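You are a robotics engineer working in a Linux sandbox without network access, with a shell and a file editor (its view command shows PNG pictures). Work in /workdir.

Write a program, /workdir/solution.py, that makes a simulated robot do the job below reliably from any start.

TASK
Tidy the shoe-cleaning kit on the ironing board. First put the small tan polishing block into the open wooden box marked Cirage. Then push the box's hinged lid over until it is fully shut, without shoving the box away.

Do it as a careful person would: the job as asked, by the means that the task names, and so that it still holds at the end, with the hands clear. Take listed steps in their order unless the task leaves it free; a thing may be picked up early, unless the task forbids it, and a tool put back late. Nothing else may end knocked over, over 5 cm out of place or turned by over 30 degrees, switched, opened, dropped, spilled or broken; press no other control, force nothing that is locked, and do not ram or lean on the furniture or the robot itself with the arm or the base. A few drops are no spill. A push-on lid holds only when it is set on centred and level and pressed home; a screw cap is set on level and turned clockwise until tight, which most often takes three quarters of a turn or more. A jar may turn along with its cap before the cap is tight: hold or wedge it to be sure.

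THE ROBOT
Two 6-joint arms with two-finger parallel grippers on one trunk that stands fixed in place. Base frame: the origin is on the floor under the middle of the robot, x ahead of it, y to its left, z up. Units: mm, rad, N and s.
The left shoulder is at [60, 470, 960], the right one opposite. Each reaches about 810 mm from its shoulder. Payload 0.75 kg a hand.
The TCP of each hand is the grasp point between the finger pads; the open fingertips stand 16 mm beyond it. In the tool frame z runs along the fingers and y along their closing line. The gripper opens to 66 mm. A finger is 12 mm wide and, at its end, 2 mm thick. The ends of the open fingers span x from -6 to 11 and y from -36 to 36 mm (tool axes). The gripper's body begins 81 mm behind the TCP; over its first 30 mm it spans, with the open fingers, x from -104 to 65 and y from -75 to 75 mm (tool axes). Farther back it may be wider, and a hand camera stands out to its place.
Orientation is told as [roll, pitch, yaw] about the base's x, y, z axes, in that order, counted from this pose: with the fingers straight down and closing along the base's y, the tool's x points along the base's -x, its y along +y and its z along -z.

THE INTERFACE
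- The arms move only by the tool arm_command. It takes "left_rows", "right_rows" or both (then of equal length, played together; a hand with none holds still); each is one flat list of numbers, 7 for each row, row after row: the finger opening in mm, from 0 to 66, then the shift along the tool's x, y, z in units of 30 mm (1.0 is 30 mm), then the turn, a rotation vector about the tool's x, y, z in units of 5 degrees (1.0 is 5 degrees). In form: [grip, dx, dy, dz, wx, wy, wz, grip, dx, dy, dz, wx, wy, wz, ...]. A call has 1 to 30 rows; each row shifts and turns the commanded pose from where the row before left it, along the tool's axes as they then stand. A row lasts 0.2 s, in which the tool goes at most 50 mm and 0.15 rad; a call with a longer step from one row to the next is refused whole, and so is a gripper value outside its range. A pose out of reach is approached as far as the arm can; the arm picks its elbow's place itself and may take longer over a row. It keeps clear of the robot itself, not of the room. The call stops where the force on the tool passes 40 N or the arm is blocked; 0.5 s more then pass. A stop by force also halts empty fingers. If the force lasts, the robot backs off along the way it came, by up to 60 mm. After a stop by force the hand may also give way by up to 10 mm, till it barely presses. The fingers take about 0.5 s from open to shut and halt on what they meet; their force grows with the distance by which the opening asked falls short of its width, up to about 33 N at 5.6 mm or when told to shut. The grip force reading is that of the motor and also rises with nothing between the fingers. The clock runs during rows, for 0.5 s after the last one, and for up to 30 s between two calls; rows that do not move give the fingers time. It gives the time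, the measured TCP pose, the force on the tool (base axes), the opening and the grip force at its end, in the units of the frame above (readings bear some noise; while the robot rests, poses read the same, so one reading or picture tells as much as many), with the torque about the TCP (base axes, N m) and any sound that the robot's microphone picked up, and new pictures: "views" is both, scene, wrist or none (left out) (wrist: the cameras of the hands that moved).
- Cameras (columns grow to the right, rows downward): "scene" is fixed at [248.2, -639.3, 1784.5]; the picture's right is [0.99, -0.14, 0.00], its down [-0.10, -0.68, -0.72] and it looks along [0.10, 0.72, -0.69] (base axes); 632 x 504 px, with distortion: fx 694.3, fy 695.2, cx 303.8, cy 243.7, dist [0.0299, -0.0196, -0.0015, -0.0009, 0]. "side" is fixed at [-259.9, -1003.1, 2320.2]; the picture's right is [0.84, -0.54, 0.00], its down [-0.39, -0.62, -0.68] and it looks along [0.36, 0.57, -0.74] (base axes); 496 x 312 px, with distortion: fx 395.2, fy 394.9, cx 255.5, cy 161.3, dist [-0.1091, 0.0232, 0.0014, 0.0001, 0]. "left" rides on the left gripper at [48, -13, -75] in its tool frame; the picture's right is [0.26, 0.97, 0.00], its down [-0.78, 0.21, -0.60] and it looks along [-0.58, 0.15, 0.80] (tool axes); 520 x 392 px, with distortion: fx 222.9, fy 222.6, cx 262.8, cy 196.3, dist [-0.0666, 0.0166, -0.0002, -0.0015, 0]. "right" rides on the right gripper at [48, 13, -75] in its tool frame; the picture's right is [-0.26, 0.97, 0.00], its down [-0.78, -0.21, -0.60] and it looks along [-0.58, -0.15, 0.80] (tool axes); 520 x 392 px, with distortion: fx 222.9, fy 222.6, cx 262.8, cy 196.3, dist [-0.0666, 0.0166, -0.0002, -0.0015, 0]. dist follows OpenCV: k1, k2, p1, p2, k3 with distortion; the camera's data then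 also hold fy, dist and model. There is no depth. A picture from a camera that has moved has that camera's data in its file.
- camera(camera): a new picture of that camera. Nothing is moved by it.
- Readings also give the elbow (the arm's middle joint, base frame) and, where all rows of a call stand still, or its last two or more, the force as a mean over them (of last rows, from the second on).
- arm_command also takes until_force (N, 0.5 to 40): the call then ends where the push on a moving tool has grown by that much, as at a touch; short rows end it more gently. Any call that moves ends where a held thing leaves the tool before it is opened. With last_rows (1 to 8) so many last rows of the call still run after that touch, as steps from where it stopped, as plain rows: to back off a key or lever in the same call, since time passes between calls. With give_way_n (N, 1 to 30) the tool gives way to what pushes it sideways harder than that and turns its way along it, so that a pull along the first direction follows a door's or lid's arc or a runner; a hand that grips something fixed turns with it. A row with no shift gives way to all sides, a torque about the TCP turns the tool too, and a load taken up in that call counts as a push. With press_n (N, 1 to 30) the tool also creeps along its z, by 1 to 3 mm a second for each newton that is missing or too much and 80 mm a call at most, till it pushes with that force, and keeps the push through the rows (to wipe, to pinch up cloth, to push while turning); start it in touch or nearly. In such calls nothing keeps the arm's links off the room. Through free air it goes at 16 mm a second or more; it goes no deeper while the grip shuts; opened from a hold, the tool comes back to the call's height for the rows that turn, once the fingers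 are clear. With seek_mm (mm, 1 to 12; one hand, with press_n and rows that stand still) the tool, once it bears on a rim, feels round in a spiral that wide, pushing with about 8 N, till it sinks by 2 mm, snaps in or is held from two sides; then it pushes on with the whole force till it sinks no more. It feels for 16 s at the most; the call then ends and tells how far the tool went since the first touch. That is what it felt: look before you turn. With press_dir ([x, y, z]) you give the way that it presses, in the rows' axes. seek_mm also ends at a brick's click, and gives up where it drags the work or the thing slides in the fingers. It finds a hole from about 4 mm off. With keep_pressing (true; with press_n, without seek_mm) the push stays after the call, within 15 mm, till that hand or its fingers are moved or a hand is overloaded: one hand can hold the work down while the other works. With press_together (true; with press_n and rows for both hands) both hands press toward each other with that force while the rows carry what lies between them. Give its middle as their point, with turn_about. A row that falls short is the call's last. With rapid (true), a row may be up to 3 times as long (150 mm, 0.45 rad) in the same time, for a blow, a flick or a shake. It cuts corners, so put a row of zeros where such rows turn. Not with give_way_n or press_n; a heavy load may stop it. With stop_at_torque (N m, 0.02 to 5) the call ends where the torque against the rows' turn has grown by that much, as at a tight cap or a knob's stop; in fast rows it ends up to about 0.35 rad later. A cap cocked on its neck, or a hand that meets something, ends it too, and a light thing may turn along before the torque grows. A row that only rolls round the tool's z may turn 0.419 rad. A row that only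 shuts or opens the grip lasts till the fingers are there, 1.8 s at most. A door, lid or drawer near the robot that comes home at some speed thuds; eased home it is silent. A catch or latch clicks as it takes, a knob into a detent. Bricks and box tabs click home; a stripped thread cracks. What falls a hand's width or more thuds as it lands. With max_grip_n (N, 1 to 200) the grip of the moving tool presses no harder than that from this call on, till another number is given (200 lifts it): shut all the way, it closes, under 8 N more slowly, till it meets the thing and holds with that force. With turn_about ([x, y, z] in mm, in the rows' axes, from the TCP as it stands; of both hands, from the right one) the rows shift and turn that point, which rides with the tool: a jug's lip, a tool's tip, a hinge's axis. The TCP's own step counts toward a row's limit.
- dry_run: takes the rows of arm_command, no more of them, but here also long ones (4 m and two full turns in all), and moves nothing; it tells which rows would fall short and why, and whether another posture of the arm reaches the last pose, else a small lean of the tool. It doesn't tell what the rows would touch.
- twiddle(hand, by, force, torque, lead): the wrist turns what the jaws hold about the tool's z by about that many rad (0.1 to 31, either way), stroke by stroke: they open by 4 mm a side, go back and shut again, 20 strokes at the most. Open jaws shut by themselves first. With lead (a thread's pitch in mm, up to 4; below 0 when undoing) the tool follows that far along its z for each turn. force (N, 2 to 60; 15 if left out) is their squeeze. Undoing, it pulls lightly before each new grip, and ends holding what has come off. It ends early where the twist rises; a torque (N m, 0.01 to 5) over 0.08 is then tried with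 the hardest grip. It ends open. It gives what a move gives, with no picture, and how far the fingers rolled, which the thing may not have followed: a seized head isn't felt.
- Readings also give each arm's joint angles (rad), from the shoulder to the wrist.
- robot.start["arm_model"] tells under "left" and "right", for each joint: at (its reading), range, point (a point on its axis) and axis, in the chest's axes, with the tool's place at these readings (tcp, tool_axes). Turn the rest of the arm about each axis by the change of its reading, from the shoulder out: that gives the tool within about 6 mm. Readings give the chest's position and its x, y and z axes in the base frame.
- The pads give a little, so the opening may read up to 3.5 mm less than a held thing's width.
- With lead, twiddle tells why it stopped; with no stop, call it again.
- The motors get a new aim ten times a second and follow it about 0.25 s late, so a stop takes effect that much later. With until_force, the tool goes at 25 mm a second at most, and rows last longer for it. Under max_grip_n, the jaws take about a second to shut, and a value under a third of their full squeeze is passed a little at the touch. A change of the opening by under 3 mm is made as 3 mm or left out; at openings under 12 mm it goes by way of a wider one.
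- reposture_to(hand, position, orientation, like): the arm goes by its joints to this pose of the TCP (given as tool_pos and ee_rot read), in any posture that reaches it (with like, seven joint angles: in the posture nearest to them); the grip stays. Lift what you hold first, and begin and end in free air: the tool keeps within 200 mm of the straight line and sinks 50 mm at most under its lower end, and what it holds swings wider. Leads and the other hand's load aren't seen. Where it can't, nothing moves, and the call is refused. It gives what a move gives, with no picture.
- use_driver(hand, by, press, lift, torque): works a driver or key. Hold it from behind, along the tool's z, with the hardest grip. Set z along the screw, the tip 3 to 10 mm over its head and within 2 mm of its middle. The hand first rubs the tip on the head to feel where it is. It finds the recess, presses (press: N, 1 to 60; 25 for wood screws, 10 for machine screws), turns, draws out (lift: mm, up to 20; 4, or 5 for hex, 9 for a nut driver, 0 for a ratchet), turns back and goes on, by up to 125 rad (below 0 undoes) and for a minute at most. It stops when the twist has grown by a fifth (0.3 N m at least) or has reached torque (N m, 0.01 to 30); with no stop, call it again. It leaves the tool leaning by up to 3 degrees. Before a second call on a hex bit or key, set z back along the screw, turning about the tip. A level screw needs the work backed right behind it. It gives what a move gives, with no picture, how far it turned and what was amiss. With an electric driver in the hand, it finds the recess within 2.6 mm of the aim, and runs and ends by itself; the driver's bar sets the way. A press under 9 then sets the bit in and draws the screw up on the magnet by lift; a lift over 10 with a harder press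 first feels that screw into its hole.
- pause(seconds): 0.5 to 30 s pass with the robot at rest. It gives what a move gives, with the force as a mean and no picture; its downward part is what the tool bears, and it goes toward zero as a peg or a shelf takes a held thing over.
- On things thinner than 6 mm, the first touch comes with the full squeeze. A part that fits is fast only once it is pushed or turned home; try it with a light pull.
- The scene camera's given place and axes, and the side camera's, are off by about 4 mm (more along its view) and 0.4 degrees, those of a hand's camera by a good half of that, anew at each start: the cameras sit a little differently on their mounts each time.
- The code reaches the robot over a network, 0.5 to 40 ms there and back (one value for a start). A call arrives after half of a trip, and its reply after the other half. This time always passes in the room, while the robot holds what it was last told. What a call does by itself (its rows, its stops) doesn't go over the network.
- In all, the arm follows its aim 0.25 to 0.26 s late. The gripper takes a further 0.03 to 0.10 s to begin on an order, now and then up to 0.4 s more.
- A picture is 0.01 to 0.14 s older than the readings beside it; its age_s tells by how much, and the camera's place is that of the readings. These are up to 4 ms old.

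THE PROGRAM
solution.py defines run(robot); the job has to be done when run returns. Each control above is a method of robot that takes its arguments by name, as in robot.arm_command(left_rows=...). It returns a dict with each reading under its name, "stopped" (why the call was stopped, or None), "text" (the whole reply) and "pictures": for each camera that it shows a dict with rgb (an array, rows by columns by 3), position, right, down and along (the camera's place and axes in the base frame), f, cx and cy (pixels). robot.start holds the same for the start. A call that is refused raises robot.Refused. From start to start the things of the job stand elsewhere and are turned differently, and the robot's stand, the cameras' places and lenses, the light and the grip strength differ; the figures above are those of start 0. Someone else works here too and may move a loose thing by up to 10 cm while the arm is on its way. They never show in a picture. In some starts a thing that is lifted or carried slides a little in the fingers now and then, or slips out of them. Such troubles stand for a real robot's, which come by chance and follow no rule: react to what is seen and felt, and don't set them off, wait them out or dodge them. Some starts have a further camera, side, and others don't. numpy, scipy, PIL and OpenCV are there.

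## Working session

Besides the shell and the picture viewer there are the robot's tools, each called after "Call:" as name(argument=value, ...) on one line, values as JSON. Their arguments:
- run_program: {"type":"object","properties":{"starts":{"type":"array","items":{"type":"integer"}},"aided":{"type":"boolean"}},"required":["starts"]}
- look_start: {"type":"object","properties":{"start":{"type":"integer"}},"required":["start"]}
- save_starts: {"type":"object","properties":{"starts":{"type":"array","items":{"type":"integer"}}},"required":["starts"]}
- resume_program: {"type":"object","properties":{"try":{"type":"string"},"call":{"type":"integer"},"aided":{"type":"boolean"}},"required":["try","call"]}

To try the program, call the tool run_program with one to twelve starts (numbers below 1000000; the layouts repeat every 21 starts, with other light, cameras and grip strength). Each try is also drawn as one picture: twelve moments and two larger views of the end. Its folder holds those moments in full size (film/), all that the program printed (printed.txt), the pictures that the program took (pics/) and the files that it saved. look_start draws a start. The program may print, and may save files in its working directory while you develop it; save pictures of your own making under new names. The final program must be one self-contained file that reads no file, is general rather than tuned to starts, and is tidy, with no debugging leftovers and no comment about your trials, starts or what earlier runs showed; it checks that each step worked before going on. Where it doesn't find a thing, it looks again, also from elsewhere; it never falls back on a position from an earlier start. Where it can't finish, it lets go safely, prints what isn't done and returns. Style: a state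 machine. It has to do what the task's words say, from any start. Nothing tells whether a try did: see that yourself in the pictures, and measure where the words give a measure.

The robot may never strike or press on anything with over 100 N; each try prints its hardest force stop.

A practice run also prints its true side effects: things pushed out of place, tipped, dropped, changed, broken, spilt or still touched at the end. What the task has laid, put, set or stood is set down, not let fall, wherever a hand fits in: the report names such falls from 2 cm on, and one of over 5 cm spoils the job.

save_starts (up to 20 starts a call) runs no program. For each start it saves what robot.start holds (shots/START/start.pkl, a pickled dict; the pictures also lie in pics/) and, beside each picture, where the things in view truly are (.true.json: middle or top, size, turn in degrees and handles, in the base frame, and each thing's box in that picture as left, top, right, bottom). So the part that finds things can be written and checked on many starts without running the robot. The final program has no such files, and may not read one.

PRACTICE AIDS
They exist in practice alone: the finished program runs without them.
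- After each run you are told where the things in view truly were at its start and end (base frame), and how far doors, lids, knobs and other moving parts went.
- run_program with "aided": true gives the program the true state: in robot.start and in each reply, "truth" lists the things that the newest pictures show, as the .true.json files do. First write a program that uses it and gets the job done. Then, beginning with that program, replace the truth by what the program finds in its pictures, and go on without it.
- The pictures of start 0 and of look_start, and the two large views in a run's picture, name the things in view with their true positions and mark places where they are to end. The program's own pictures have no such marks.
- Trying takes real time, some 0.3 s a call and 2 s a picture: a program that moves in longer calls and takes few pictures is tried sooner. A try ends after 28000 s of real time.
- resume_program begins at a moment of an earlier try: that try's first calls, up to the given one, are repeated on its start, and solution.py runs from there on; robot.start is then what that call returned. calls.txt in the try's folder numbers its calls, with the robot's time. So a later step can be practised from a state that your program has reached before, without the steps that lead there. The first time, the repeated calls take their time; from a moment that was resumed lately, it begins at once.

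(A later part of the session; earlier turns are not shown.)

```bash
cd /workdir/dev; ls; wc -l src/*; cat build.py; cat src/i_job.py
```

```text
a.txt
b.txt
base.py
build.py
carve.npy
chk.py
chk2.py
col.py
col2.py
common.py
dev.txt
e1.py
e2.py
e3.py
fake.py
fk.py
h0.png
h10.png
h14.png
h19.png
h3.png
h9.png
harness.py
lib.py
log.pkl
m0.png
m1.png
m2.py
m_act.png
m_side.png
mont.py
nudges.pkl
o.png
ortho.py
ov.py
ov2.py
ov3.py
r0.pkl
r1.pkl
rep.py
src
src_v1
src_v2
t_blk.py
t_box.py
t_cab.py
t_carve.py
t_carve2.py
t_clear.py
t_err.py
t_find.py
t_g.py
t_geo.py
t_hand.py
t_in.py
t_in2.py
t_kin.py
t_lag.py
t_lag2.py
t_lag3.py
t_lag4.py
t_lay.py
t_mkroutes.py
t_mv.py
t_plan.py
t_push.py
t_push2.py
t_q.py
t_route.py
t_routes.py
t_routes2.py
t_sph.py
t_tr.py
t_wall.py
t_wall2.py
t_white.py
t_zoom.py
truth.py
  161 src/a_head.py
  269 src/b_see.py
  150 src/c_find.py
  126 src/d_kin.py
  207 src/e_plan.py
  291 src/f_poses.py
   89 src/g_arm.py
  126 src/h_watch.py
  310 src/i_job.py
 1729 total
import glob,sys
def source(files=None):
    return ''.join(open(f).read() for f in sorted(glob.glob('/workdir/dev/src/*.py')) if files is None or f.split('/')[-1][0] in files)
if __name__=='__main__':
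    s=source()
    if 'dev' in sys.argv: s+=open('/workdir/dev/harness.py').read()
    compile(s,'solution.py','exec')
    open('/workdir/solution.py','w').write(s)


# ---------------------------------------------------------------------------- the job

LID_SHUT, LID_WIDE = rad(3.5), rad(80)
EASY, FEASIBLE = 35, 150            # costs of a choice: no need to seek a better one; the most that is carried out
MOST_VISITS = 10                    # of any one state
RIM = grid((-BOX_HALF_X, BOX_HALF_X), (-BOX_HALF_Y, BOX_HALF_Y), [BOX_HEIGHT + 10])
FLOOR = grid((-50, 0, 50), (-30, 30), [40])
PATCH = grid((-50, 50), (-50, 50), [35])


class Job:
    """The state machine: each state is a method that returns the next one, or raises Upset."""

    def __init__(self, robot):
        self.robot, self.rng = robot, np.random.default_rng(0)
        self.arms = [Arm(robot, side) for side in ("left", "right")]
        self.watch = Watch(robot, self.arms)
        self.scene = self.watch.scene
        self.arm = self.grasp = self.laying = self.push = None
        self.last_seen = None       # where the block was when it was last in sight or in the hand
        self.viewpoints = []        # from where the present search has looked

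    def run(self):
        state, visits = self.find_things, Counter()
        while state:
            print("STATE", state.__name__)
            visits[state] += 1
            if visits[state] > MOST_VISITS * (3 if state in (self.take_stock, self.decide) else 1):
                state = self.give_up
            try:
                state = state()
            except (Upset, self.robot.Refused) as upset:
                print(f"{state.__name__}: {upset}")
                state = self.take_stock

    # ---- states: finding out what is to be done

    def find_things(self):
        self.watch.first_look()
        return self.decide

    def take_stock(self):
        scene, arm = self.scene, self.arm
        if scene.held is not None and not self.holds_block():
            scene.held = None
        if arm:
            self.watch.look(arm, doubt_lid=scene.stowed)
        if scene.block_is_lost():
            self.watch.seek_block()
        return self.back_off if arm and scene.held is None and arm.grip != GRIP_OPEN else self.decide

    def back_off(self):
        """Takes the empty hand clear of everything before it opens."""
        self.view(self.last_seen + PATCH - 16 * Z)
        self.arm.set_grip(GRIP_OPEN)
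        return self.take_stock

    def decide(self):
        scene = self.scene
        if not self.watch.sees_box or scene.block_is_lost():
            return self.look_around
        self.viewpoints = []
        if scene.stowed:
            return self.plan_push if scene.lid > LID_SHUT else self.check_lid
        if scene.lid < LID_WIDE:
            return self.give_up
        return self.plan_grasp if scene.held is None else self.carry_block

    def look_around(self):
        """Looks from a new side: where the block was last, into the box, then along the board."""
        scene, places = self.scene, []
        if self.watch.sees_box and self.last_seen is not None:
            inside = apply(standing(scene.box), FLOOR)
            places = [inside] * 2 if self.over_box(self.last_seen) else [self.last_seen * (X + Y) + BOARD_TOP * Z + PATCH, inside]
        places += [apply(standing(scene.room) @ shifted(y=y), 2 * PATCH) for y in (-130, -330, -130, -330, -530)]
        if len(self.viewpoints) == len(places):
            return self.give_up
        targets = places[len(self.viewpoints)]
        self.use(self.arm or min(self.arms, key=lambda arm: np.linalg.norm(arm.model.shoulder - targets[0])))
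        self.view(targets, remember=True)
        return self.take_stock

    def survey(self):
        """A first close look, which tells where this hand truly is."""
        scene = self.scene
        targets = apply(standing(scene.box), RIM)
        if scene.block is None:
            self.view(targets, wary=6)
        else:
            self.view(np.vstack([targets, scene.block[:3, 3] + 0.6 * PATCH]), self.grasp_posture(60), wary=6)
        self.watch.check_room()
        self.arm.surveyed = True
        return self.decide

    # ---- states: the block

    def plan_grasp(self):
        self.grasp = self.choose_with_best_arm(lambda arm: choose_grasp(arm.model, self.scene, self.rng))
        return self.reach_block if self.arm.surveyed else self.survey

    def reach_block(self):
        self.travel(lambda: self.grasp_posture(48), wary=3, tolerance=8)
        return self.take_block

    def take_block(self):
        scene, arm = self.scene, self.arm
        self.travel(lambda: self.grasp_posture(0), tolerance=4)
        scene.held, scene.block, scene.lifted = centred(inverse(arm.pose()) @ scene.block), None, True
        arm.set_grip(GRIP_SHUT)
        if not self.holds_block():
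            arm.set_grip(GRIP_OPEN)
            raise Upset("the fingers missed the block")
        self.rise(30)
        return self.carry_block

    def carry_block(self):
        self.laying = choose_laying(self.arm.model, self.scene, self.rng)
        print("laying", self.laying.cost, self.laying.sample)
        if self.laying.cost > FEASIBLE:
            return self.put_back
        self.travel(lambda: self.laying_now().high, wary=2, tolerance=6)
        return self.lower_block

    def lower_block(self):
        self.travel(lambda: self.laying_now().low, stride=40, tolerance=4.5)
        return self.release_block

    def release_block(self):
        self.scene.held = None
        self.arm.set_grip(GRIP_RELEASE)
        self.travel(lambda: self.laying.high, tolerance=10)
        self.arm.set_grip(GRIP_OPEN)
        return self.take_stock

    def put_back(self):
        """Sets the block down on the board, to take it anew."""
        self.set_down()
        return self.take_stock

    # ---- states: the lid

    def plan_push(self):
        self.push = self.choose_with_best_arm(lambda arm: choose_push(arm.model, self.scene, arm.posture(), self.rng))
        return self.reach_lid if self.arm.surveyed else self.survey

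    def reach_lid(self):
        self.travel(lambda: self.push_now().path[0], wary=2, tolerance=5)
        return self.push_lid

    def push_lid(self):
        path = np.vstack([self.arm.posture(), self.push.path[1:]])
        self.arm.follow(resampled(path, 100), 10, 10)
        return self.take_stock

    def check_lid(self):
        """Takes the hand clear, to a place from where it sees the whole lid."""
        self.view(apply(standing(self.scene.box), RIM))
        self.watch.look(self.arm, doubt_lid=True)
        return self.finish if self.watch.sees_box and self.scene.lid <= LID_SHUT else self.decide

    # ---- states: the end

    def finish(self):
        print("The block is in the box and the lid is shut.")

    def give_up(self):
        scene = self.scene
        for last_step in (self.set_down, self.set_down, self.park):
            try:
                last_step()
            except (Upset, self.robot.Refused) as upset:
                print(f"give_up: {upset}")
        print("Not done:", "shutting the lid." if scene.stowed else "putting the block into the box and then shutting the lid.")

    # ---- choices

    def choose_with_best_arm(self, choose):
        """Makes the choice for the arm at work, and for the other one too unless it is easy; takes the better arm."""
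        choices = []
        for arm in sorted(self.arms, key=lambda arm: arm is not self.arm):
            if np.linalg.norm(self.scene.box[:2] - arm.model.shoulder[:2]) < 800:
                self.scene.idle = self.space_of_other(arm)
                choices.append((choose(arm), arm))
                if arm is self.arm and choices[-1][0].cost < EASY:
                    break
        if not choices:
            raise Upset("the box is out of reach")
        choice, arm = min(choices, key=lambda pair: pair[0].cost + 15 * (pair[1] is not self.arm))
        print("grasp", arm.side, [round(c[0].cost) for c in choices], choice[0] if isinstance(choice, Push) else "")
        self.use(arm)
        if arm.surveyed and choice.cost > FEASIBLE:
            raise Upset("there is no room for the hand")
        return choice

    def space_of_other(self, arm):
        """The box around the other arm's hand and forearm while it rests."""
        other, = (one.model for one in self.arms if one is not arm)
        centres, radii = np.split(other.spheres(other.rest, GRIP_OPEN), [3], axis=1)
        high = centres[:, 2] > other.rest_tool[2, 3] - 30
        return Cuboid.between((centres - radii)[high].min(axis=0), (centres + radii)[high].max(axis=0))

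    def grasp_posture(self, short):
        return self.arm.model.solve((self.scene.block @ inverse(self.grasp.held) @ shifted(z=-short))[None])[0][0]

    def laying_now(self):
        self.laying = choose_laying(self.arm.model, self.scene, self.rng, self.laying)
        if self.laying.cost > FEASIBLE:
            raise Upset("the block no longer goes in this way")
        return self.laying

    def push_now(self):
        self.push = choose_push(self.arm.model, self.scene, self.arm.posture(), self.rng, self.push)
        if self.push.cost > FEASIBLE:
            raise Upset("the lid can no longer be pushed this way")
        return self.push

    # ---- checks

    def holds_block(self):
        width = 2 * np.abs(squared(self.scene.held[:3, :3])[1]) @ BLOCK_HALF
        return width - 6 < self.arm.opening < width + 4

    def over_box(self, point):
        return np.all(BOX_BODY.at(standing(self.scene.box)).beyond(point[None])[1][0, :2] < 0)

    def look(self):
        """Looks, and tells if the block is lost or a thing has been moved."""
        scene, before = self.scene, copy.copy(self.scene)
        if scene.held is not None or scene.block is not None:
            self.last_seen = (scene.block if scene.held is None else self.arm.pose() @ scene.held)[:3, 3]
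        if scene.held is not None and not self.holds_block():
            raise Upset("the block has left the fingers")
        saw_box = self.watch.sees_box
        self.watch.look(self.arm)
        if saw_box and not (self.watch.sees_box and moved_by(standing(scene.box), standing(before.box)) < 20):
            raise Upset("the box is not where it was")
        if before.block is not None and (scene.block is None or moved_by(scene.block, before.block) > 25):
            raise Upset("the block is not where it was")

    # ---- moves

    def use(self, arm):
        if self.arm not in (None, arm):
            self.scene.idle = self.space_of_other(self.arm)
            self.park()
        self.arm, self.scene.idle = arm, self.space_of_other(arm)

    def park(self):
        if self.arm:
            self.travel(lambda: self.arm.model.rest, wary=3, tolerance=30)

    def rise(self, by):
        above = self.arm.model.solve((shifted(z=by) @ self.arm.pose())[None])[0][0]
        self.travel(lambda: above, tolerance=10)

    def set_down(self):
        scene, arm = self.scene, self.arm
        if scene.held is None:
            return
        goal, cost = choose_setting_down(arm.model, scene, arm.pose()[:3, 3], self.rng)
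        if cost > FEASIBLE:
            raise Upset("there is no room to set the block down")
        self.travel(lambda: goal, tolerance=4)
        scene.held, scene.block = None, arm.pose() @ scene.held
        arm.set_grip(GRIP_OPEN)
        self.rise(45)

    def view(self, targets, near=None, wary=4, remember=False):
        scene, arm = self.scene, self.arm
        space = Space(arm.model, scene.obstacles(wary), GRIP_OPEN, scene.held)
        screens = [] if scene.box is None else box_parts(scene.box, scene.lid)
        goal, _ = choose_view(space, targets, screens, arm.posture() if near is None else near, self.viewpoints, self.rng)
        if remember:
            self.viewpoints.append(apply(arm.model.tool(goal), [arm.model.camera])[0])
        self.travel(lambda: goal, wary, tolerance=25)

    def travel(self, goal_now, wary=1.0, stride=80, tolerance=5):
        """Goes leg by leg to goal_now(), which is asked anew after the look that follows each leg."""
        scene, arm, rest, arrivals = self.scene, self.arm, None, 0
        for _ in range(20):
            goal = goal_now()
            if arm.distance(goal) < tolerance * (1 + 0.5 * max(arrivals - 1, 0)):
                return
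            solid = Space(arm.model, scene.box_parts(), arm.opening, scene.held)
            hollow = solid.clearance(np.array([arm.posture(), goal])).min() < 0
            space = Space(arm.model, scene.obstacles(wary, hollow), arm.opening, scene.held)
            path = space.route(arm.posture(), goal, self.rng, rest)
            if path is None:
                raise Upset("there is no clear way")
            path = resampled(path, 4 + int(travel(path).sum() / 3))
            nearness = Space(arm.model, scene.loose_things(), arm.opening, scene.held).clearance(path[1:])
            legs = np.cumsum(arm.steps(path)[0] / np.maximum(1.5 * nearness, stride))
            count = 1 + np.searchsorted(legs, legs[-1] / np.ceil(legs[-1] / 1.2) - 1e-6)
            paces = np.clip(0.8 * space.clearance(path[1:count + 1]), 8, 34 if scene.held is None else 24)
            arm.follow(path[:count + 1], paces, max(0.7 * tolerance, 0.2 * nearness[count - 1]))
            arrivals, rest = (arrivals + 1, None) if count == len(legs) else (arrivals, path[count:])
            self.look()
        raise Upset("the hand does not get there")


def centred(held):
    """The block's pose in the hand once the jaws have squared it up between them."""
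    across = held[:3, :3] @ squared(held[:3, :3])[1]
    return frame(turn(np.cross(across, Y)) @ held[:3, :3], held[:3, 3] * (X + Z))


def run(robot):
    Job(robot).run()
```

```bash
cd /workdir/dev; cat src/h_watch.py; cat src/c_find.py
```

```text
# ---------------------------------------------------------------------------- keeping watch

FIXED_DOUBT = np.array([2.5, 2.5, 2.5, 0.003, 0.003, 0.003])    # how far a fixed camera may be from its given pose
WHOLE_BLOCK = Body("tan", [Cuboid(frame(), BLOCK_HALF + 2)], 8)
CONVINCING, SURE = 0.55, 0.75                                   # shares of an outline that find their edge
LID_ANGLES = rad(np.arange(0, 101, 25))
FLAT = np.eye(3)
TUMBLED = turn(rad([(90, 0, 0), (180, 0, 0), (0, 90, 0)]))      # on its side, on its back, on end


def moved_by(pose, other):
    change = difference(pose, other)
    return np.linalg.norm(change[:3]) + 90 * np.linalg.norm(change[3:])


def better(found, other):
    """The other fit only if it is clearly better than the one found."""
    return other if other.score() > found.score() + 0.05 * found.length.sum() else found


class Watch:
    """Keeps the scene, and what is known of the cameras' errors, up to date."""

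    def __init__(self, robot, arms):
        self.robot, self.arms, self.scene = robot, {arm.side: arm for arm in arms}, Scene()
        self.cameras = {name: Camera(FIXED_DOUBT) for name in robot.start["pictures"] if name not in self.arms}
        self.first_pictures = [self._picture(name, data) for name, data in robot.start["pictures"].items()]
        self.pictures = [picture for picture in self.first_pictures if picture.camera in self.cameras.values()]
        self.sees_box = False

    def _picture(self, name, data):
        given = given_pose(data)
        if name in self.cameras:
            self.cameras[name].add_doubt(0.1 * FIXED_DOUBT)
            spheres = np.vstack([arm.spheres() for arm in self.arms.values()]) + (0, 0, 0, 12)
            return Picture(data, self.cameras[name], lambda error: nudged(given, error), spheres)
        arm = self.arms[name]
        reading, mount = arm.reading, inverse(arm.model.tool(arm.reading)) @ given
        return Picture(data, arm.camera, lambda error: arm.model.tool(reading + error) @ mount,
                       arm.spheres()[:FINGER_SPHERES] + (0, 0, 0, 3))

    def first_look(self):
        self.scene.room = find_room(self.first_pictures).values
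        self._follow_box(self.pictures, False)
        self.seek_block()

    def check_room(self):
        self.scene.room = find_room(self.first_pictures + self.pictures).values

    def look(self, arm, doubt_lid=False):
        """Follows the things with the arm's camera and the fixed ones."""
        scene = self.scene
        self.pictures = pictures = [self._picture(name, self.robot.camera(camera=name)["pictures"][name])
                                    for name in [arm.side, *self.cameras]]
        if scene.held is not None:
            self._follow_held(pictures[0], arm.pose())
            pictures = [picture.without([(WHOLE_BLOCK, arm.pose() @ scene.held)]) for picture in pictures]
        self._follow_box(pictures, doubt_lid)
        if scene.block is not None:
            self._follow_block(pictures)

    def seek_block(self):
        """Searches the newest pictures for the block: in the box, if it has been lifted, and on the board."""
        scene = self.scene
        if scene.lifted and max(block_shows_in_box(one, scene.box, scene.lid) for one in self.pictures) > 0.7:
            scene.stowed = True
            return
        postures = [FLAT, *TUMBLED] if scene.lifted else [FLAT]
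        found = [(find_block(self.pictures, scene.room, self._screens(), posture), posture) for posture in postures]
        best, posture = max(found, key=lambda pair: pair[0].score())
        self.block_fit = best
        if best.agreement() >= SURE and best.length.sum() > 12:
            scene.block = lying_block(best.values, posture)

    def _screens(self, box=True, block=True):
        """The parts that may hide others."""
        scene = self.scene
        parts = [(CABINET_LOOK, standing(scene.room))]
        if box and scene.box is not None:
            parts += box_parts(scene.box, scene.lid)
        if block and scene.block is not None:
            parts += [(BLOCK_LOOK, scene.block)]
        return parts

    def _follow_box(self, pictures, doubt_lid):
        """Fits the box where it was; if that fails, with the lid at other angles, nearby, then all over the board."""
        scene, others = self.scene, self._screens(box=False)
        everywhere = board_places(scene.room, 40, 14, 10)
        if scene.box is None:
            best = find_box(pictures, everywhere, scene.lid, others)
        else:
            best = fit_box(pictures, scene.box, scene.lid, (4, 4, 0.02, 0.04), others)
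            if doubt_lid or best.least_agreement() < SURE:
                swung = [fit_box(pictures, scene.box, lid, (4, 4, 0.02, 0.2), others) for lid in LID_ANGLES]
                best = better(best, max(swung, key=Fit.score))
            if best.least_agreement() < SURE:
                nearby = scene.box + grid(*[np.arange(-120, 121, 10)] * 2, rad(np.arange(-40, 41, 8)))
                best = better(best, find_box(pictures, nearby, scene.lid, others))
            if best.agreement() < CONVINCING:
                best = better(best, find_box(pictures, everywhere, scene.lid, others))
        self.box_fit = best
        self.sees_box = best.agreement() >= CONVINCING
        if self.sees_box:
            best.teach_cameras()
            scene.box, scene.lid = best.values[:3], best.values[3]

    def _follow_block(self, pictures):
        scene, block = self.scene, self.scene.block
        best = fit(pictures, lambda values: [(BLOCK_LOOK, slid(block, values))], np.zeros(3), (5, 5, 0.08),
                   self._screens(block=False))
        self.block_fit = best
        if best.least_agreement() < CONVINCING:
            scene.block = None
        elif best.length.sum() > 8:
            best.teach_cameras()
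            scene.block = slid(block, best.values)

    def _follow_held(self, picture, tool):
        held = self.scene.held
        best = fit([picture.fixed()], lambda values: [(BLOCK_LOOK, tool @ nudged(held, values))], np.zeros(6),
                   (5, 1, 5, 0.015, 0.12, 0.015), self._screens(), FROM_FAR[4:])
        self.block_fit = best
        if best.agreement() >= CONVINCING and best.length.sum() > 40:
            self.scene.held = nudged(held, best.values)


# ---------------------------------------------------------------------------- finding the things

BEVEL = 0.6             # rounded edges make the box look this much smaller
BOX_LOOK = Body("tan", [BOX_BODY], 6, [part.grown(-BEVEL) for part in BOX_WALLS + [BOX_FLOOR]],
                BOX_BODY.grown(-BEVEL).edges() + Cuboid(BOX_INSIDE.pose, BOX_INSIDE.half + BEVEL * np.array([1, 1, -1])).edges())
LID_LOOK = Body("tan", [LID, LID_TAB], 6)
BLOCK_LOOK = Body("tan", [Cuboid.between((-39, -24.5, -7), (39, 24.5, 13))], 4)
BOARD_LOOK = Body("pale", [BOARD], 12, edges=[
    (np.array([-190.0, -650, z]), np.array([-190.0, -50, z])) for z in (0, -30)] + [
    (np.array([-145.0, 0, z]), np.array([145.0, 0, z])) for z in (0, -30)])
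CABINET_LOOK = Body("green", [Cuboid.between((CABINET_FRONT, -900, CABINET_LOW), (300, CABINET_END, 560))], 12, edges=[
    (np.array([CABINET_FRONT, CABINET_END, CABINET_LOW]), np.array(end, float))
    for end in ((CABINET_FRONT, -800, CABINET_LOW), (CABINET_FRONT, CABINET_END, 540), (280, CABINET_END, CABINET_LOW))])


def room_parts(room):
    return [(BOARD_LOOK, standing(room)), (CABINET_LOOK, standing(room))]


def box_parts(box, lid):
    return [(BOX_LOOK, standing(box)), (LID_LOOK, standing(box) @ lid_frame(lid))]


def evidence(picture, colour, others=()):
    """For each pixel: above zero where it has the colour, below where not, zero where nothing is known."""
    return (2 * picture.layers[colour] - 1) * picture.seen * (1 - picture.silhouette(others, picture.pose()))


def probe(pictures, colour, points, poses, others=()):
    """For each pose, the sum of the evidence at these points."""
    total = np.zeros(len(poses))
    for picture in pictures:
        layer = cv2.GaussianBlur(evidence(picture, colour, others), (0, 0), 2)
        for first in range(0, len(poses), 10000):
            pixels = picture.project(apply(poses[first:first + 10000], points), picture.pose())
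            total[first:first + 10000] += picture.read(layer, pixels).sum(axis=1)
    return total


def coverage(pictures, candidates, others):
    """For each list of parts, the tan area less the other area within its silhouettes, in square mm."""
    total = np.zeros(len(candidates))
    for picture in pictures:
        pose, layer = picture.pose(), evidence(picture, "tan", others)
        for index, parts in enumerate(candidates):
            depth = max(np.linalg.norm(parts[0][1][:3, 3] - pose[:3, 3]), 60)
            total[index] += layer[picture.silhouette(parts, pose) > 0].sum() * depth ** 2 / picture.focal.prod()
    return total


def distinct(places, scores, count, gap, turned):
    """The best places that differ from each other by a gap or a turn."""
    kept = []
    for place in places[np.argsort(-scores)]:
        if all(np.linalg.norm(place[:2] - other[:2]) > gap or np.cos(place[2] - other[2]) < np.cos(turned)
               for other in kept):
            kept.append(place)
            if len(kept) == count:
                break
    return kept


def find_room(pictures):
    """Searches for the board's near edge and end, and the cabinet's lower edge, end and knobs; then fits them."""
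    lengthwise, crosswise = np.arange(-600, -30, 45), np.arange(-160, 0, 25)
    below, beside = np.arange(-600, 140, 60), np.arange(CABINET_LOW + 20, 560, 25)
    probes = [("pale", 1, np.vstack([grid([-172], lengthwise, [0]), grid(crosswise, [-20, -60], [0])])),
              ("pale", -1, np.vstack([grid([-225], lengthwise, [-15]), grid(crosswise, [45, 85], [-10])])),
              ("green", 1, np.vstack([grid([CABINET_FRONT], below, [CABINET_LOW + 25]),
                                      grid([CABINET_FRONT], [CABINET_END - 25], beside)])),
              ("green", -1, np.vstack([grid([CABINET_FRONT], below, [CABINET_LOW - 20]),
                                       grid([CABINET_FRONT], [CABINET_END + 25], beside)])),
              ("tan", 2, KNOBS)]

    def best_of(places, count):
        poses = standing(places)
        scores = sum(weight * probe(pictures, colour, points, poses) for colour, weight, points in probes)
        return distinct(places, scores, count, 50, rad(4))

    coarse = best_of(grid(np.arange(150, 750, 20), np.arange(-500, 650, 25), rad(np.arange(-90, 91, 4))), 12)
    around = grid(np.arange(-18, 19, 6), np.arange(-24, 25, 6), rad(np.arange(-3, 3.1, 1)))
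    place, = best_of(np.vstack([place + around for place in coarse]), 1)
    return fit(pictures, room_parts, place, (6, 6, 0.02), rounds=(8, 6, 5, 4, 3))


def board_places(room, inset, step, degrees):
    """Places all over the board, in the base frame."""
    places = grid(np.arange(inset - 190, 191 - inset, step), np.arange(-inset, -750, -step), rad(np.arange(0, 360, degrees)))
    return np.c_[apply(standing(room), places * (1, 1, 0))[:, :2], places[:, 2]]


def fit_box(pictures, place, lid, spread, others):
    return fit(pictures, lambda values: box_parts(values[:3], values[3]), np.r_[place, lid], spread, others)


def find_box(pictures, places, lid, others):
    """Searches these places for the box with its lid at about this angle."""
    points = np.vstack([grid((-75, 0, 75), (-48, 48), (15, 88)),
                        apply(lid_frame(lid), grid((-75, 0, 75), (-108, -60), [4]))])
    places = places[np.argsort(-probe(pictures, "tan", points, standing(places), others))[:600]]
    scores = coverage(pictures, [box_parts(place, lid) for place in places], others)
    return max((fit_box(pictures, place, lid, (15, 15, 0.2, 0.05), others)
                for place in distinct(places, scores, 5, 30, rad(25))), key=Fit.score)


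def slid(pose, values):
    """The pose after a shift and a turn (x, y, yaw) on the level."""
    return nudged(pose, np.r_[values[:2], 0, 0, 0, values[2]])


def lying_block(place, posture):
    """The block's pose on the board; posture turns it onto one of its faces."""
    return standing(place) @ frame(posture, (0, 0, np.abs(posture[2]) @ BLOCK_HALF))


def find_block(pictures, room, others, posture):
    """Searches the board for the block in this posture; others are the parts that may hide it."""
    places = board_places(room, 5, 8, 15)
    points = apply(lying_block(np.zeros(3), posture), grid((-30, 0, 30), (-16, 16), [4])) - (0, 0, BOARD_TOP)
    places = places[np.argsort(-probe(pictures, "tan", points, standing(places), others))[:400]]

    def parts_at(place):
        return [(BLOCK_LOOK, lying_block(place, posture))]

    scores = coverage(pictures, [parts_at(place) for place in places], others)
    fits = [fit(pictures, parts_at, place, (10, 10, 0.3), others, FROM_NEAR)
            for place in distinct(places, scores, 5, 25, rad(25))]
    return max(fits, key=Fit.score)


def block_shows_in_box(picture, box, lid):
    """How clearly (up to 1) a patch of the block's size stands out brighter from the box's floor."""
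    places = grid(np.arange(-58, 59, 3), np.arange(-28, 29, 3), rad(np.arange(0, 180, 6)))
    tops = frame(turn(places[:, 2:] * Z), places * (X + Y) + (BOX_WALL + 2 * BLOCK_HALF[2] - 2) * Z)
    corners = apply(tops, grid((-36, 36), (-21, 21), [0]))
    tops = standing(box) @ tops[np.all(BOX_INSIDE.beyond(corners)[1] < 0, axis=(1, 2))]
    pose, rim = picture.pose(), Cuboid(shifted(z=BOX_HEIGHT), BOX_INSIDE.half * (X + Y))
    opening = picture.silhouette([(Body("tan", [rim.grown(0.1)], 6), standing(box))], pose)
    seen = picture.seen * opening * (1 - picture.silhouette(box_parts(box, lid)[1:], pose))

    def outline(grown):
        x, y = BLOCK_HALF[:2] + grown
        points = np.vstack([grid(np.linspace(-30, 30, 7), (-y, y), [0]), grid((-x, x), np.linspace(-16, 16, 5), [0])])
        pixels = picture.project(apply(tops, points), pose)
        return picture.read(picture.layers["light"], pixels), picture.read(seen, pixels) > 0.99

    (inner, inner_seen), (outer, outer_seen) = outline(-6), outline(3)
    return np.mean(np.tanh((inner - outer) / 0.25) * inner_seen * outer_seen, axis=1).max()
```

```bash
cd /workdir/dev; cat src/a_head.py src/b_see.py
```

```text
"""Put the polishing block into the Cirage box, then push the box's lid shut.

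Known shapes (box, block, board, wall cabinet) are fitted to the pictures, the arm's paths are
optimised against them, and the hand camera tells where the hand truly is. Units: mm, rad.
"""
import copy
import itertools
from collections import Counter, namedtuple

import cv2
import numpy as np
from scipy.optimize import minimize
from scipy.spatial import cKDTree
from scipy.spatial.transform import Rotation

rad = np.radians

# ---------------------------------------------------------------------------- geometry

X, Y, Z = np.eye(3)


def turn(vector):
    vector = np.asarray(vector, float)
    return Rotation.from_rotvec(vector.reshape(-1, 3)).as_matrix().reshape(vector.shape + (3,))


def turn_vector(matrix):
    return Rotation.from_matrix(matrix).as_rotvec()


def unit(vector):
    vector = np.asarray(vector, float)
    return vector / np.maximum(np.linalg.norm(vector, axis=-1, keepdims=True), 1e-9)


def frame(rotation=np.eye(3), origin=(0, 0, 0)):
    """Rigid transform(s) as 4 x 4 matrices."""
    rotation, origin = np.asarray(rotation, float), np.asarray(origin, float)
    out = np.zeros(np.broadcast_shapes(rotation.shape[:-2], origin.shape[:-1]) + (4, 4))
    out[..., :3, :3], out[..., :3, 3], out[..., 3, 3] = rotation, origin, 1
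    return out


def shifted(x=0.0, y=0.0, z=0.0):
    return frame(origin=(x, y, z))


def inverse(pose):
    back = np.swapaxes(pose[..., :3, :3], -1, -2)
    return frame(back, -(back @ pose[..., :3, 3:])[..., 0])


def apply(pose, points):
    """Points (n x 3) under one pose, or under each of many poses."""
    return np.asarray(points, float) @ np.swapaxes(pose[..., :3, :3], -1, -2) + pose[..., None, :3, 3]


def nudged(pose, six):
    """The pose turned about its own origin by six[3:] and shifted by six[:3], in base axes."""
    return frame(turn(six[3:]) @ pose[:3, :3], pose[:3, 3] + six[:3])


def difference(pose, other):
    """The six numbers that nudge other onto pose."""
    return np.r_[pose[:3, 3] - other[:3, 3], turn_vector(pose[:3, :3] @ other[:3, :3].T)]


def grid(*axes):
    return np.array(list(itertools.product(*axes)), float)


def standing(place):
    """Pose(s) on the board's top for (x, y, yaw)."""
    place = np.asarray(place, float)
    return frame(turn(place[..., 2:3] * Z), place[..., :3] * (X + Y) + BOARD_TOP * Z)


class Cuboid(namedtuple("Cuboid", "pose half")):
    @classmethod
    def between(cls, low, high):
        low, high = np.array(low, float), np.array(high, float)
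        return cls(frame(origin=(low + high) / 2), (high - low) / 2)

    def at(self, pose):
        return Cuboid(pose @ self.pose, self.half)

    def grown(self, by):
        return Cuboid(self.pose, self.half + by)

    def beyond(self, points):
        """Points (n x m x 3) in the cuboid's axes, and how far they lie beyond its faces."""
        local = (points - self.pose[..., None, :3, 3]) @ self.pose[..., :3, :3]
        return local, np.abs(local) - self.half

    def distances(self, points):
        x, y, z = np.moveaxis(self.beyond(points)[1], -1, 0)
        return (np.sqrt(np.maximum(x, 0) ** 2 + np.maximum(y, 0) ** 2 + np.maximum(z, 0) ** 2)
                + np.minimum(np.maximum(np.maximum(x, y), z), 0))

    def ways_out(self, points):
        """The directions in which the points' distances grow fastest."""
        local, beyond = self.beyond(points)
        nearest = beyond.max(axis=-1, keepdims=True)
        way = np.where(nearest > 0, np.maximum(beyond, 0), beyond == nearest) * np.sign(local)
        return unit(way) @ self.pose[:3, :3].T

    def corners(self):
        return apply(self.pose, grid(*[(-h, h) for h in self.half]))

    def edges(self):
        corners = self.corners()
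        return [(corners[i], corners[i + bit]) for i in range(8) for bit in (1, 2, 4) if not i & bit]


# ---------------------------------------------------------------------------- the things' shapes

BOARD_TOP = 879.0

# Box frame: origin under its middle, x along the hinge, y toward the hinge.
BOX_HALF_X, BOX_HALF_Y, BOX_HEIGHT, BOX_WALL = 90.0, 60.0, 100.0, 6.0
BOX_BODY = Cuboid.between((-BOX_HALF_X, -BOX_HALF_Y, 0), (BOX_HALF_X, BOX_HALF_Y, BOX_HEIGHT))
BOX_INSIDE = Cuboid.between((BOX_WALL - BOX_HALF_X, BOX_WALL - BOX_HALF_Y, BOX_WALL),
                            (BOX_HALF_X - BOX_WALL, BOX_HALF_Y - BOX_WALL, BOX_HEIGHT))
BOX_WALLS = [Cuboid(shifted(side * (BOX_HALF_X - BOX_WALL / 2), 0, BOX_HEIGHT / 2),
                    np.array([BOX_WALL / 2, BOX_HALF_Y, BOX_HEIGHT / 2])) for side in (-1, 1)]
BOX_WALLS += [Cuboid(shifted(0, side * (BOX_HALF_Y - BOX_WALL / 2), BOX_HEIGHT / 2),
                     np.array([BOX_HALF_X, BOX_WALL / 2, BOX_HEIGHT / 2])) for side in (-1, 1)]
BOX_FLOOR = Cuboid.between((-BOX_HALF_X, -BOX_HALF_Y, 0), (BOX_HALF_X, BOX_HALF_Y, BOX_WALL))

# Lid frame: origin on the hinge; the shut lid lies along -y with its outer face up.
LID_THICK, LID_OPEN = 7.0, rad(100)
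LID_FALLS = rad(62)     # below this angle its weight takes it the rest of the way
LID = Cuboid.between((-92, -123, 1.5), (92, -1.5, LID_THICK))
LID_TAB = Cuboid.between((-16, -134, 3), (16, -123, LID_THICK))


def lid_frame(angle):
    """The lid's pose(s) in the box frame."""
    return frame(turn(np.multiply.outer(angle, (-1.0, 0, 0))), (0, BOX_HALF_Y + 1, BOX_HEIGHT))


# Block frame: origin at its middle, x along its length, the felt toward -z.
BLOCK_HALF = np.array([40.0, 25.0, 16.0])

# Room frame: origin on the board's top at the middle of its square end, x toward the wall.
BOARD = Cuboid.between((-190, -1100, -30), (190, 0, 0))
ANYWHERE_ON_BOARD = Cuboid.between((-190, -1100, 0), (190, 0, 240))      # where a box not yet found may be
IRON_REST = Cuboid.between((-155, 0, -45), (155, 132, -8))
CABINET_FRONT, CABINET_LOW, CABINET_END = 84.0, 367.0, 147.0
KNOBS = grid([60], 54 - 180 * np.arange(5), [443, 593])
FURNITURE = [
    Cuboid.between((CABINET_FRONT - 4, -1400, CABINET_LOW - 7), (400, CABINET_END + 5, 900)),
    Cuboid.between((CABINET_FRONT - 42, -1400, 422), (400, 76, 900)),   # the drawers' knobs
    Cuboid.between((40, CABINET_END, 560), (400, 700, 1200)),           # the cupboard beside it
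    Cuboid.between((300, -1400, -900), (600, 700, 1200)),               # the wall
    Cuboid.between((240, 320, 275), (400, 410, 365)),                   # the light switch
]

# Base frame: the table that carries the arms.
ROBOT_TABLE = Cuboid.between((-300, -640, 600), (190, 640, 840))


# ---------------------------------------------------------------------------- pictures


def ramp(value, zero, one):
    return np.clip((value - zero) / (one - zero), 0, 1)


class Camera:
    """What has been learned of one camera: its white, and six numbers that tell how far it is from its given pose.

    Each row of doubt is a change of these numbers that is still likely.
    """

    TINTS = np.linspace(-0.3, 0.3, 61)

    def __init__(self, spread):
        self.error, self.doubt = np.zeros(6), np.diag(spread)
        self.tint_counts = np.zeros((61, 61))

    def add_doubt(self, spread):
        self.doubt = np.linalg.cholesky(self.doubt.T @ self.doubt + np.diag(spread) ** 2).T

    def white(self, light, red, yellow):
        """The commonest bright colour so far, which is that of the wall and the board."""
        bright = (light > min(4.95, np.percentile(light, 85))) & (light < 5.5)
        self.tint_counts += np.histogram2d(red[bright], yellow[bright], 61, [(-0.305, 0.305)] * 2)[0]
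        plausible = np.exp(-0.5 * np.add.outer((self.TINTS - 0.05) ** 2, (self.TINTS - 0.08) ** 2) / 0.12 ** 2)
        likely = cv2.GaussianBlur(self.tint_counts, (0, 0), 1.5) * plausible
        peak = np.unravel_index(likely.argmax(), likely.shape)
        return np.clip(np.percentile(light, 92), 5.05, 5.4), *self.TINTS[list(peak)]


def given_pose(data):
    return frame(np.array([data["right"], data["down"], data["along"]]).T, data["position"])


class Picture:
    """A picture freed of lens distortion, split into colour layers, with the robot masked out.

    pose_for(error) gives the pose from which it was taken if the camera has that error.
    """

    BORDER = 20

    def __init__(self, data, camera, pose_for, robot_spheres):
        self.camera, self.pose_for = camera, pose_for
        rgb = np.asarray(data["rgb"], np.float32)
        lens = np.array([[data["f"], 0, data["cx"]], [0, data.get("fy", data["f"]), data["cy"]], [0, 0, 1]])
        self.focal, self.centre = np.diag(lens)[:2], lens[:2, 2] + self.BORDER
        self.size = (rgb.shape[1] + 2 * self.BORDER, rgb.shape[0] + 2 * self.BORDER)
        ideal = lens.copy()
        ideal[:2, 2] = self.centre
        maps = cv2.initUndistortRectifyMap(lens, np.array(data.get("dist", np.zeros(5)), float), None, ideal,
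                                           self.size, cv2.CV_32FC1)
        self.seen = cv2.remap(np.ones(rgb.shape[:2], np.float32), *maps, cv2.INTER_NEAREST)
        self.seen *= self._free_of(robot_spheres)
        self.layers = self._colour_layers(cv2.remap(rgb, *maps, cv2.INTER_LINEAR, None, cv2.BORDER_REPLICATE))

    def pose(self, nudge=np.zeros(6)):
        """The camera's best known pose, changed by so many rows of its doubt."""
        return self.pose_for(self.camera.error + nudge @ self.camera.doubt)

    def _free_of(self, spheres):
        pixels = np.dstack(np.meshgrid(np.arange(1, self.size[0], 3), np.arange(1, self.size[1], 3)))
        rays = np.float32(unit(np.dstack([(pixels - self.centre) / self.focal, np.ones(pixels.shape[:2])])))
        offsets = apply(inverse(self.pose()), spheres[:, :3])
        tangents = np.sum(offsets ** 2, axis=1) - spheres[:, 3] ** 2
        outside = tangents > 100
        hit = np.any(rays @ offsets[outside].T.astype(np.float32) > np.sqrt(tangents[outside]), axis=-1)
        return cv2.resize(np.float32(~hit), self.size, interpolation=cv2.INTER_NEAREST)

    def _colour_layers(self, rgb):
        logs = np.log(cv2.GaussianBlur(rgb, (0, 0), 0.8) + 6)
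        light, red, yellow = logs.mean(axis=2), logs[..., 0] - logs[..., 1], logs[..., 1] - logs[..., 2]
        white = self.camera.white(light[self.seen > 0], red[self.seen > 0], yellow[self.seen > 0])
        light, red, yellow = light - white[0], red - white[1], yellow - white[2]
        shade = np.clip(-light, 0, 1.5)
        tan = (ramp(yellow - 0.12 * shade, 0.04, 0.2) * ramp(yellow - 0.8 * red, -0.06, 0.04)
               * ramp(red, -0.1, -0.03) * ramp(light, -2.4, -1.9))
        green = ramp(red, -0.04, -0.16) * ramp(light, -2.2, -1.7)
        pale = ramp(light, -1.0, -0.4) * ramp(red, 0.45, 0.25) * (1 - green)
        return {name: np.float32(layer) for name, layer in
                (("light", light), ("tan", tan), ("green", green), ("pale", pale))}

    def project(self, points, pose):
        """Pixels of points; what lies behind the camera lands far outside the picture."""
        local = (points - pose[:3, 3]) @ pose[:3, :3]
        return local[..., :2] / np.maximum(local[..., 2:], 0.01) * self.focal + self.centre

    def read(self, layer, pixels):
        """A layer's values at pixels (n x m x 2), zero outside the picture."""
        pixels = np.float32(np.clip(pixels, -9, 9999))
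        return np.vstack([cv2.remap(layer, part, None, cv2.INTER_LINEAR)
                          for part in np.array_split(pixels, 1 + len(pixels) // 30000)])

    def silhouette(self, parts, pose):
        """Where these (body, pose) pairs lie in the picture."""
        mask = np.zeros(self.size[::-1], np.uint8)
        for body, body_pose in parts:
            for hull in body.hulls:
                points = apply(body_pose, hull)
                points = points[(points - pose[:3, 3]) @ pose[:3, 2] > 5]
                if len(points) > 2:
                    corners = cv2.convexHull(np.int32(self.project(points, pose) * 4))
                    cv2.fillConvexPoly(mask, corners, 1, shift=2)
        return mask

    def without(self, parts):
        """The same picture with these parts masked out as well."""
        other = copy.copy(self)
        other.seen = self.seen * (1 - cv2.dilate(self.silhouette(parts, self.pose()), np.ones((7, 7), np.uint8)))
        return other

    def fixed(self):
        """The same picture with its pose taken as certain."""
        other, pose = copy.copy(self), self.pose()
        other.pose_for = lambda error: pose
        return other


# ---------------------------------------------------------------------------- fitting shapes to pictures


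def along(edges, step):
    """Points along edges, their ends left out, and the edges' directions at them."""
    points, directions = [], []
    for start, end in edges:
        count = max(1, round(np.linalg.norm(end - start) / step))
        points.append(start + (np.arange(count)[:, None] + 0.5) / count * (end - start))
        directions.append(np.tile(unit(end - start), (count, 1)))
    return np.vstack(points), np.vstack(directions)


class Body:
    """A rigid shape of one colour: its outer cuboids, what blocks the view, and the edges to look for."""

    def __init__(self, colour, outer, step, solids=None, edges=None):
        self.colour, self.solids = colour, solids or outer
        self.hulls = [np.vstack([cuboid.corners(), along(cuboid.edges(), 4 * step)[0]]) for cuboid in outer]
        self.points, self.directions = along(edges or [edge for cuboid in outer for edge in cuboid.edges()], step)


def hidden(points, eye, parts):
    """Which points one of the (body, pose) pairs hides from the eye (one for all, or one for each)."""
    blocked = np.zeros(len(points), bool)
    for body, pose in parts:
        for solid in body.solids:
            back = inverse(pose @ solid.pose)
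            start = apply(back, np.atleast_2d(eye))
            way = apply(back, points) - start
            way[np.abs(way) < 1e-6] = 1e-6
            near, far = (-(solid.half - 0.3) - start) / way, (solid.half - 0.3 - start) / way
            enter, leave = np.minimum(near, far).max(axis=1), np.maximum(near, far).min(axis=1)
            blocked |= (enter < leave) & (enter < 1) & (leave > 0)
    return blocked


def edge_points(parts):
    return np.vstack([apply(pose, body.points) for body, pose in parts])


def contours(picture, pose, parts, others):
    """The parts' edge points that stand out against what is behind them.

    Gives their indices, the outward normals in the picture, and the layer in which each shows:
    its own colour, or only the light where a thing of the same colour is behind it.
    """
    points, eye = edge_points(parts), pose[:3, 3]
    directions = np.vstack([body.directions @ part_pose[:3, :3].T for body, part_pose in parts])
    layers = np.concatenate([[body.colour] * len(body.points) for body, _ in parts]).astype(object)
    pixels = picture.project(points, pose)
    sight = unit(points - eye)
    aside = unit(np.cross(directions, sight))
    left, right = (hidden(points + 3 * sight + side * aside, eye, parts + others) for side in (1, -1))
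    outward = aside * np.where(left, -1, 1)[:, None]
    for colour in set(layers):
        alike = [part for part in parts + others if part[0].colour == colour]
        layers[(layers == colour) & hidden(points + 3 * (points + 2 * outward - eye), eye, alike)] = "light"
    tangents = unit(picture.project(points + directions, pose) - pixels)
    normals = tangents[:, ::-1] * (1, -1)
    normals *= np.sign(np.sum(normals * (picture.project(points + outward, pose) - pixels), axis=1, keepdims=True))
    index = np.flatnonzero((left != right) & (picture.read(picture.seen, pixels[:, None])[:, 0] > 0.99))
    return index, normals[index], layers[index]


def match_edges(picture, pixels, normals, layers, blur):
    """How far along its normal each contour point finds an edge, and how surely."""
    reach = int(2.5 * blur) + 2
    steps = np.arange(-reach, reach + 1)
    across = pixels[:, None] + steps[:, None] * normals[:, None]
    tangents = normals[:, None, ::-1] * (1, -1)
    strength = np.zeros(across.shape[:2])
    for name in set(layers):
        profile = sum(picture.read(picture.layers[name], across + shift * tangents) for shift in (-1.5, 0, 1.5)) / 3
        slope = np.gradient(profile, axis=1)[layers == name]
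        strength[layers == name] = (0.5 * np.tanh(np.abs(slope) / 0.2) ** 2 if name == "light"
                                    else (np.minimum(slope, 0) / 0.15) ** 2)
    votes = strength * (picture.read(picture.seen, across) > 0.99) * np.exp(-0.5 * (steps / blur) ** 2)
    total = votes.sum(axis=1)
    return votes @ steps / (total + 1e-6), total / (total + 0.3)


COLOUR_BLEED = 0.6      # pixels by which an outline may seem to lie too far in or out
FROM_FAR = (16, 16, 12, 12, 9, 9, 6, 6, 4, 3, 2, 1.5, 1, 0.7, 0.5)     # mm over which each round seeks edges
FROM_NEAR = FROM_FAR[6:]


class Fit(namedtuple("Fit", "values pictures nudges doubts support length")):
    """A fitted shape, and for each picture: the camera's nudge and what is left of its doubt (both in rows of that
    doubt), how many edge points are in view (length) and how many of them found an edge (support).
    """

    def agreement(self):
        return self.support.sum() / max(self.length.sum(), 1)

    def least_agreement(self):
        """The agreement in the worst of the pictures that show enough of the shape."""
        return np.min((self.support + 6) / (self.length + 6))

    def score(self):
        return 2 * self.support.sum() - self.length.sum()

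    def teach_cameras(self):
        for picture, nudge, doubt in zip(self.pictures, self.nudges, self.doubts):
            camera = picture.camera
            camera.error, camera.doubt = camera.error + nudge @ camera.doubt, doubt @ camera.doubt


def fit(pictures, parts_at, guess, spread, others=(), rounds=FROM_FAR):
    """Moves a shape, and each camera within its doubt, till the shape's edges lie on those in the pictures.

    parts_at(values) gives (body, pose) pairs; spread tells how far each value may leave the guess.
    """
    count, others = len(guess), list(others)
    change = np.zeros(count + 7 * len(pictures))
    slots = count + np.arange(7 * len(pictures)).reshape(-1, 7)
    for reach in rounds:
        values = guess + change[:count] * spread
        parts = parts_at(values)
        points = edge_points(parts)
        varied = [edge_points(parts_at(values + 0.01 * step)) for step in np.diag(spread)]
        normal, right = np.eye(len(change)), -change
        support, length = np.zeros((2, len(pictures)))
        for number, (picture, slot) in enumerate(zip(pictures, slots)):
            nudge, bleed = change[slot[:6]], change[slot[6]] * COLOUR_BLEED
            pose = picture.pose(nudge)
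            index, normals, layers = contours(picture, pose, parts, others)
            if len(index) < 3:
                continue
            distance = np.median(np.linalg.norm(points[index] - pose[:3, 3], axis=1))
            blur = np.clip(reach * picture.focal[0] / distance, 1.2, 20)
            pixels, outline = picture.project(points[index], pose), layers != "light"
            offsets, trust = match_edges(picture, pixels + bleed * outline[:, None] * normals, normals, layers, blur)
            gaps = np.linalg.norm(np.diff(pixels, axis=0), axis=1)
            weight = np.minimum(np.minimum(np.r_[gaps, 4], np.r_[4, gaps]), 4) / 4
            moved = [picture.project(other[index], pose) for other in varied]
            moved += [picture.project(points[index], picture.pose(nudge + step)) for step in 0.01 * np.eye(6)]
            jacobian = np.zeros((len(change), len(index)))
            jacobian[np.r_[:count, slot]] = np.vstack([
                np.sum((np.array(moved) - pixels) * normals, axis=-1) / 0.01, outline * COLOUR_BLEED])
            weighted = jacobian * trust * weight / (1.5 * blur) ** 2
            normal, right = normal + weighted @ jacobian.T, right + weighted @ offsets
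            support[number], length[number] = trust[outline] @ weight[outline], weight[outline].sum()
        change = change + np.linalg.solve(normal, right)
    covariance = np.linalg.inv(normal)
    doubts = [np.linalg.cholesky(covariance[np.ix_(slot, slot)]).T for slot in slots[:, :6]]
    return Fit(guess + change[:count] * spread, pictures, change[slots[:, :6]], doubts, support, length)
```

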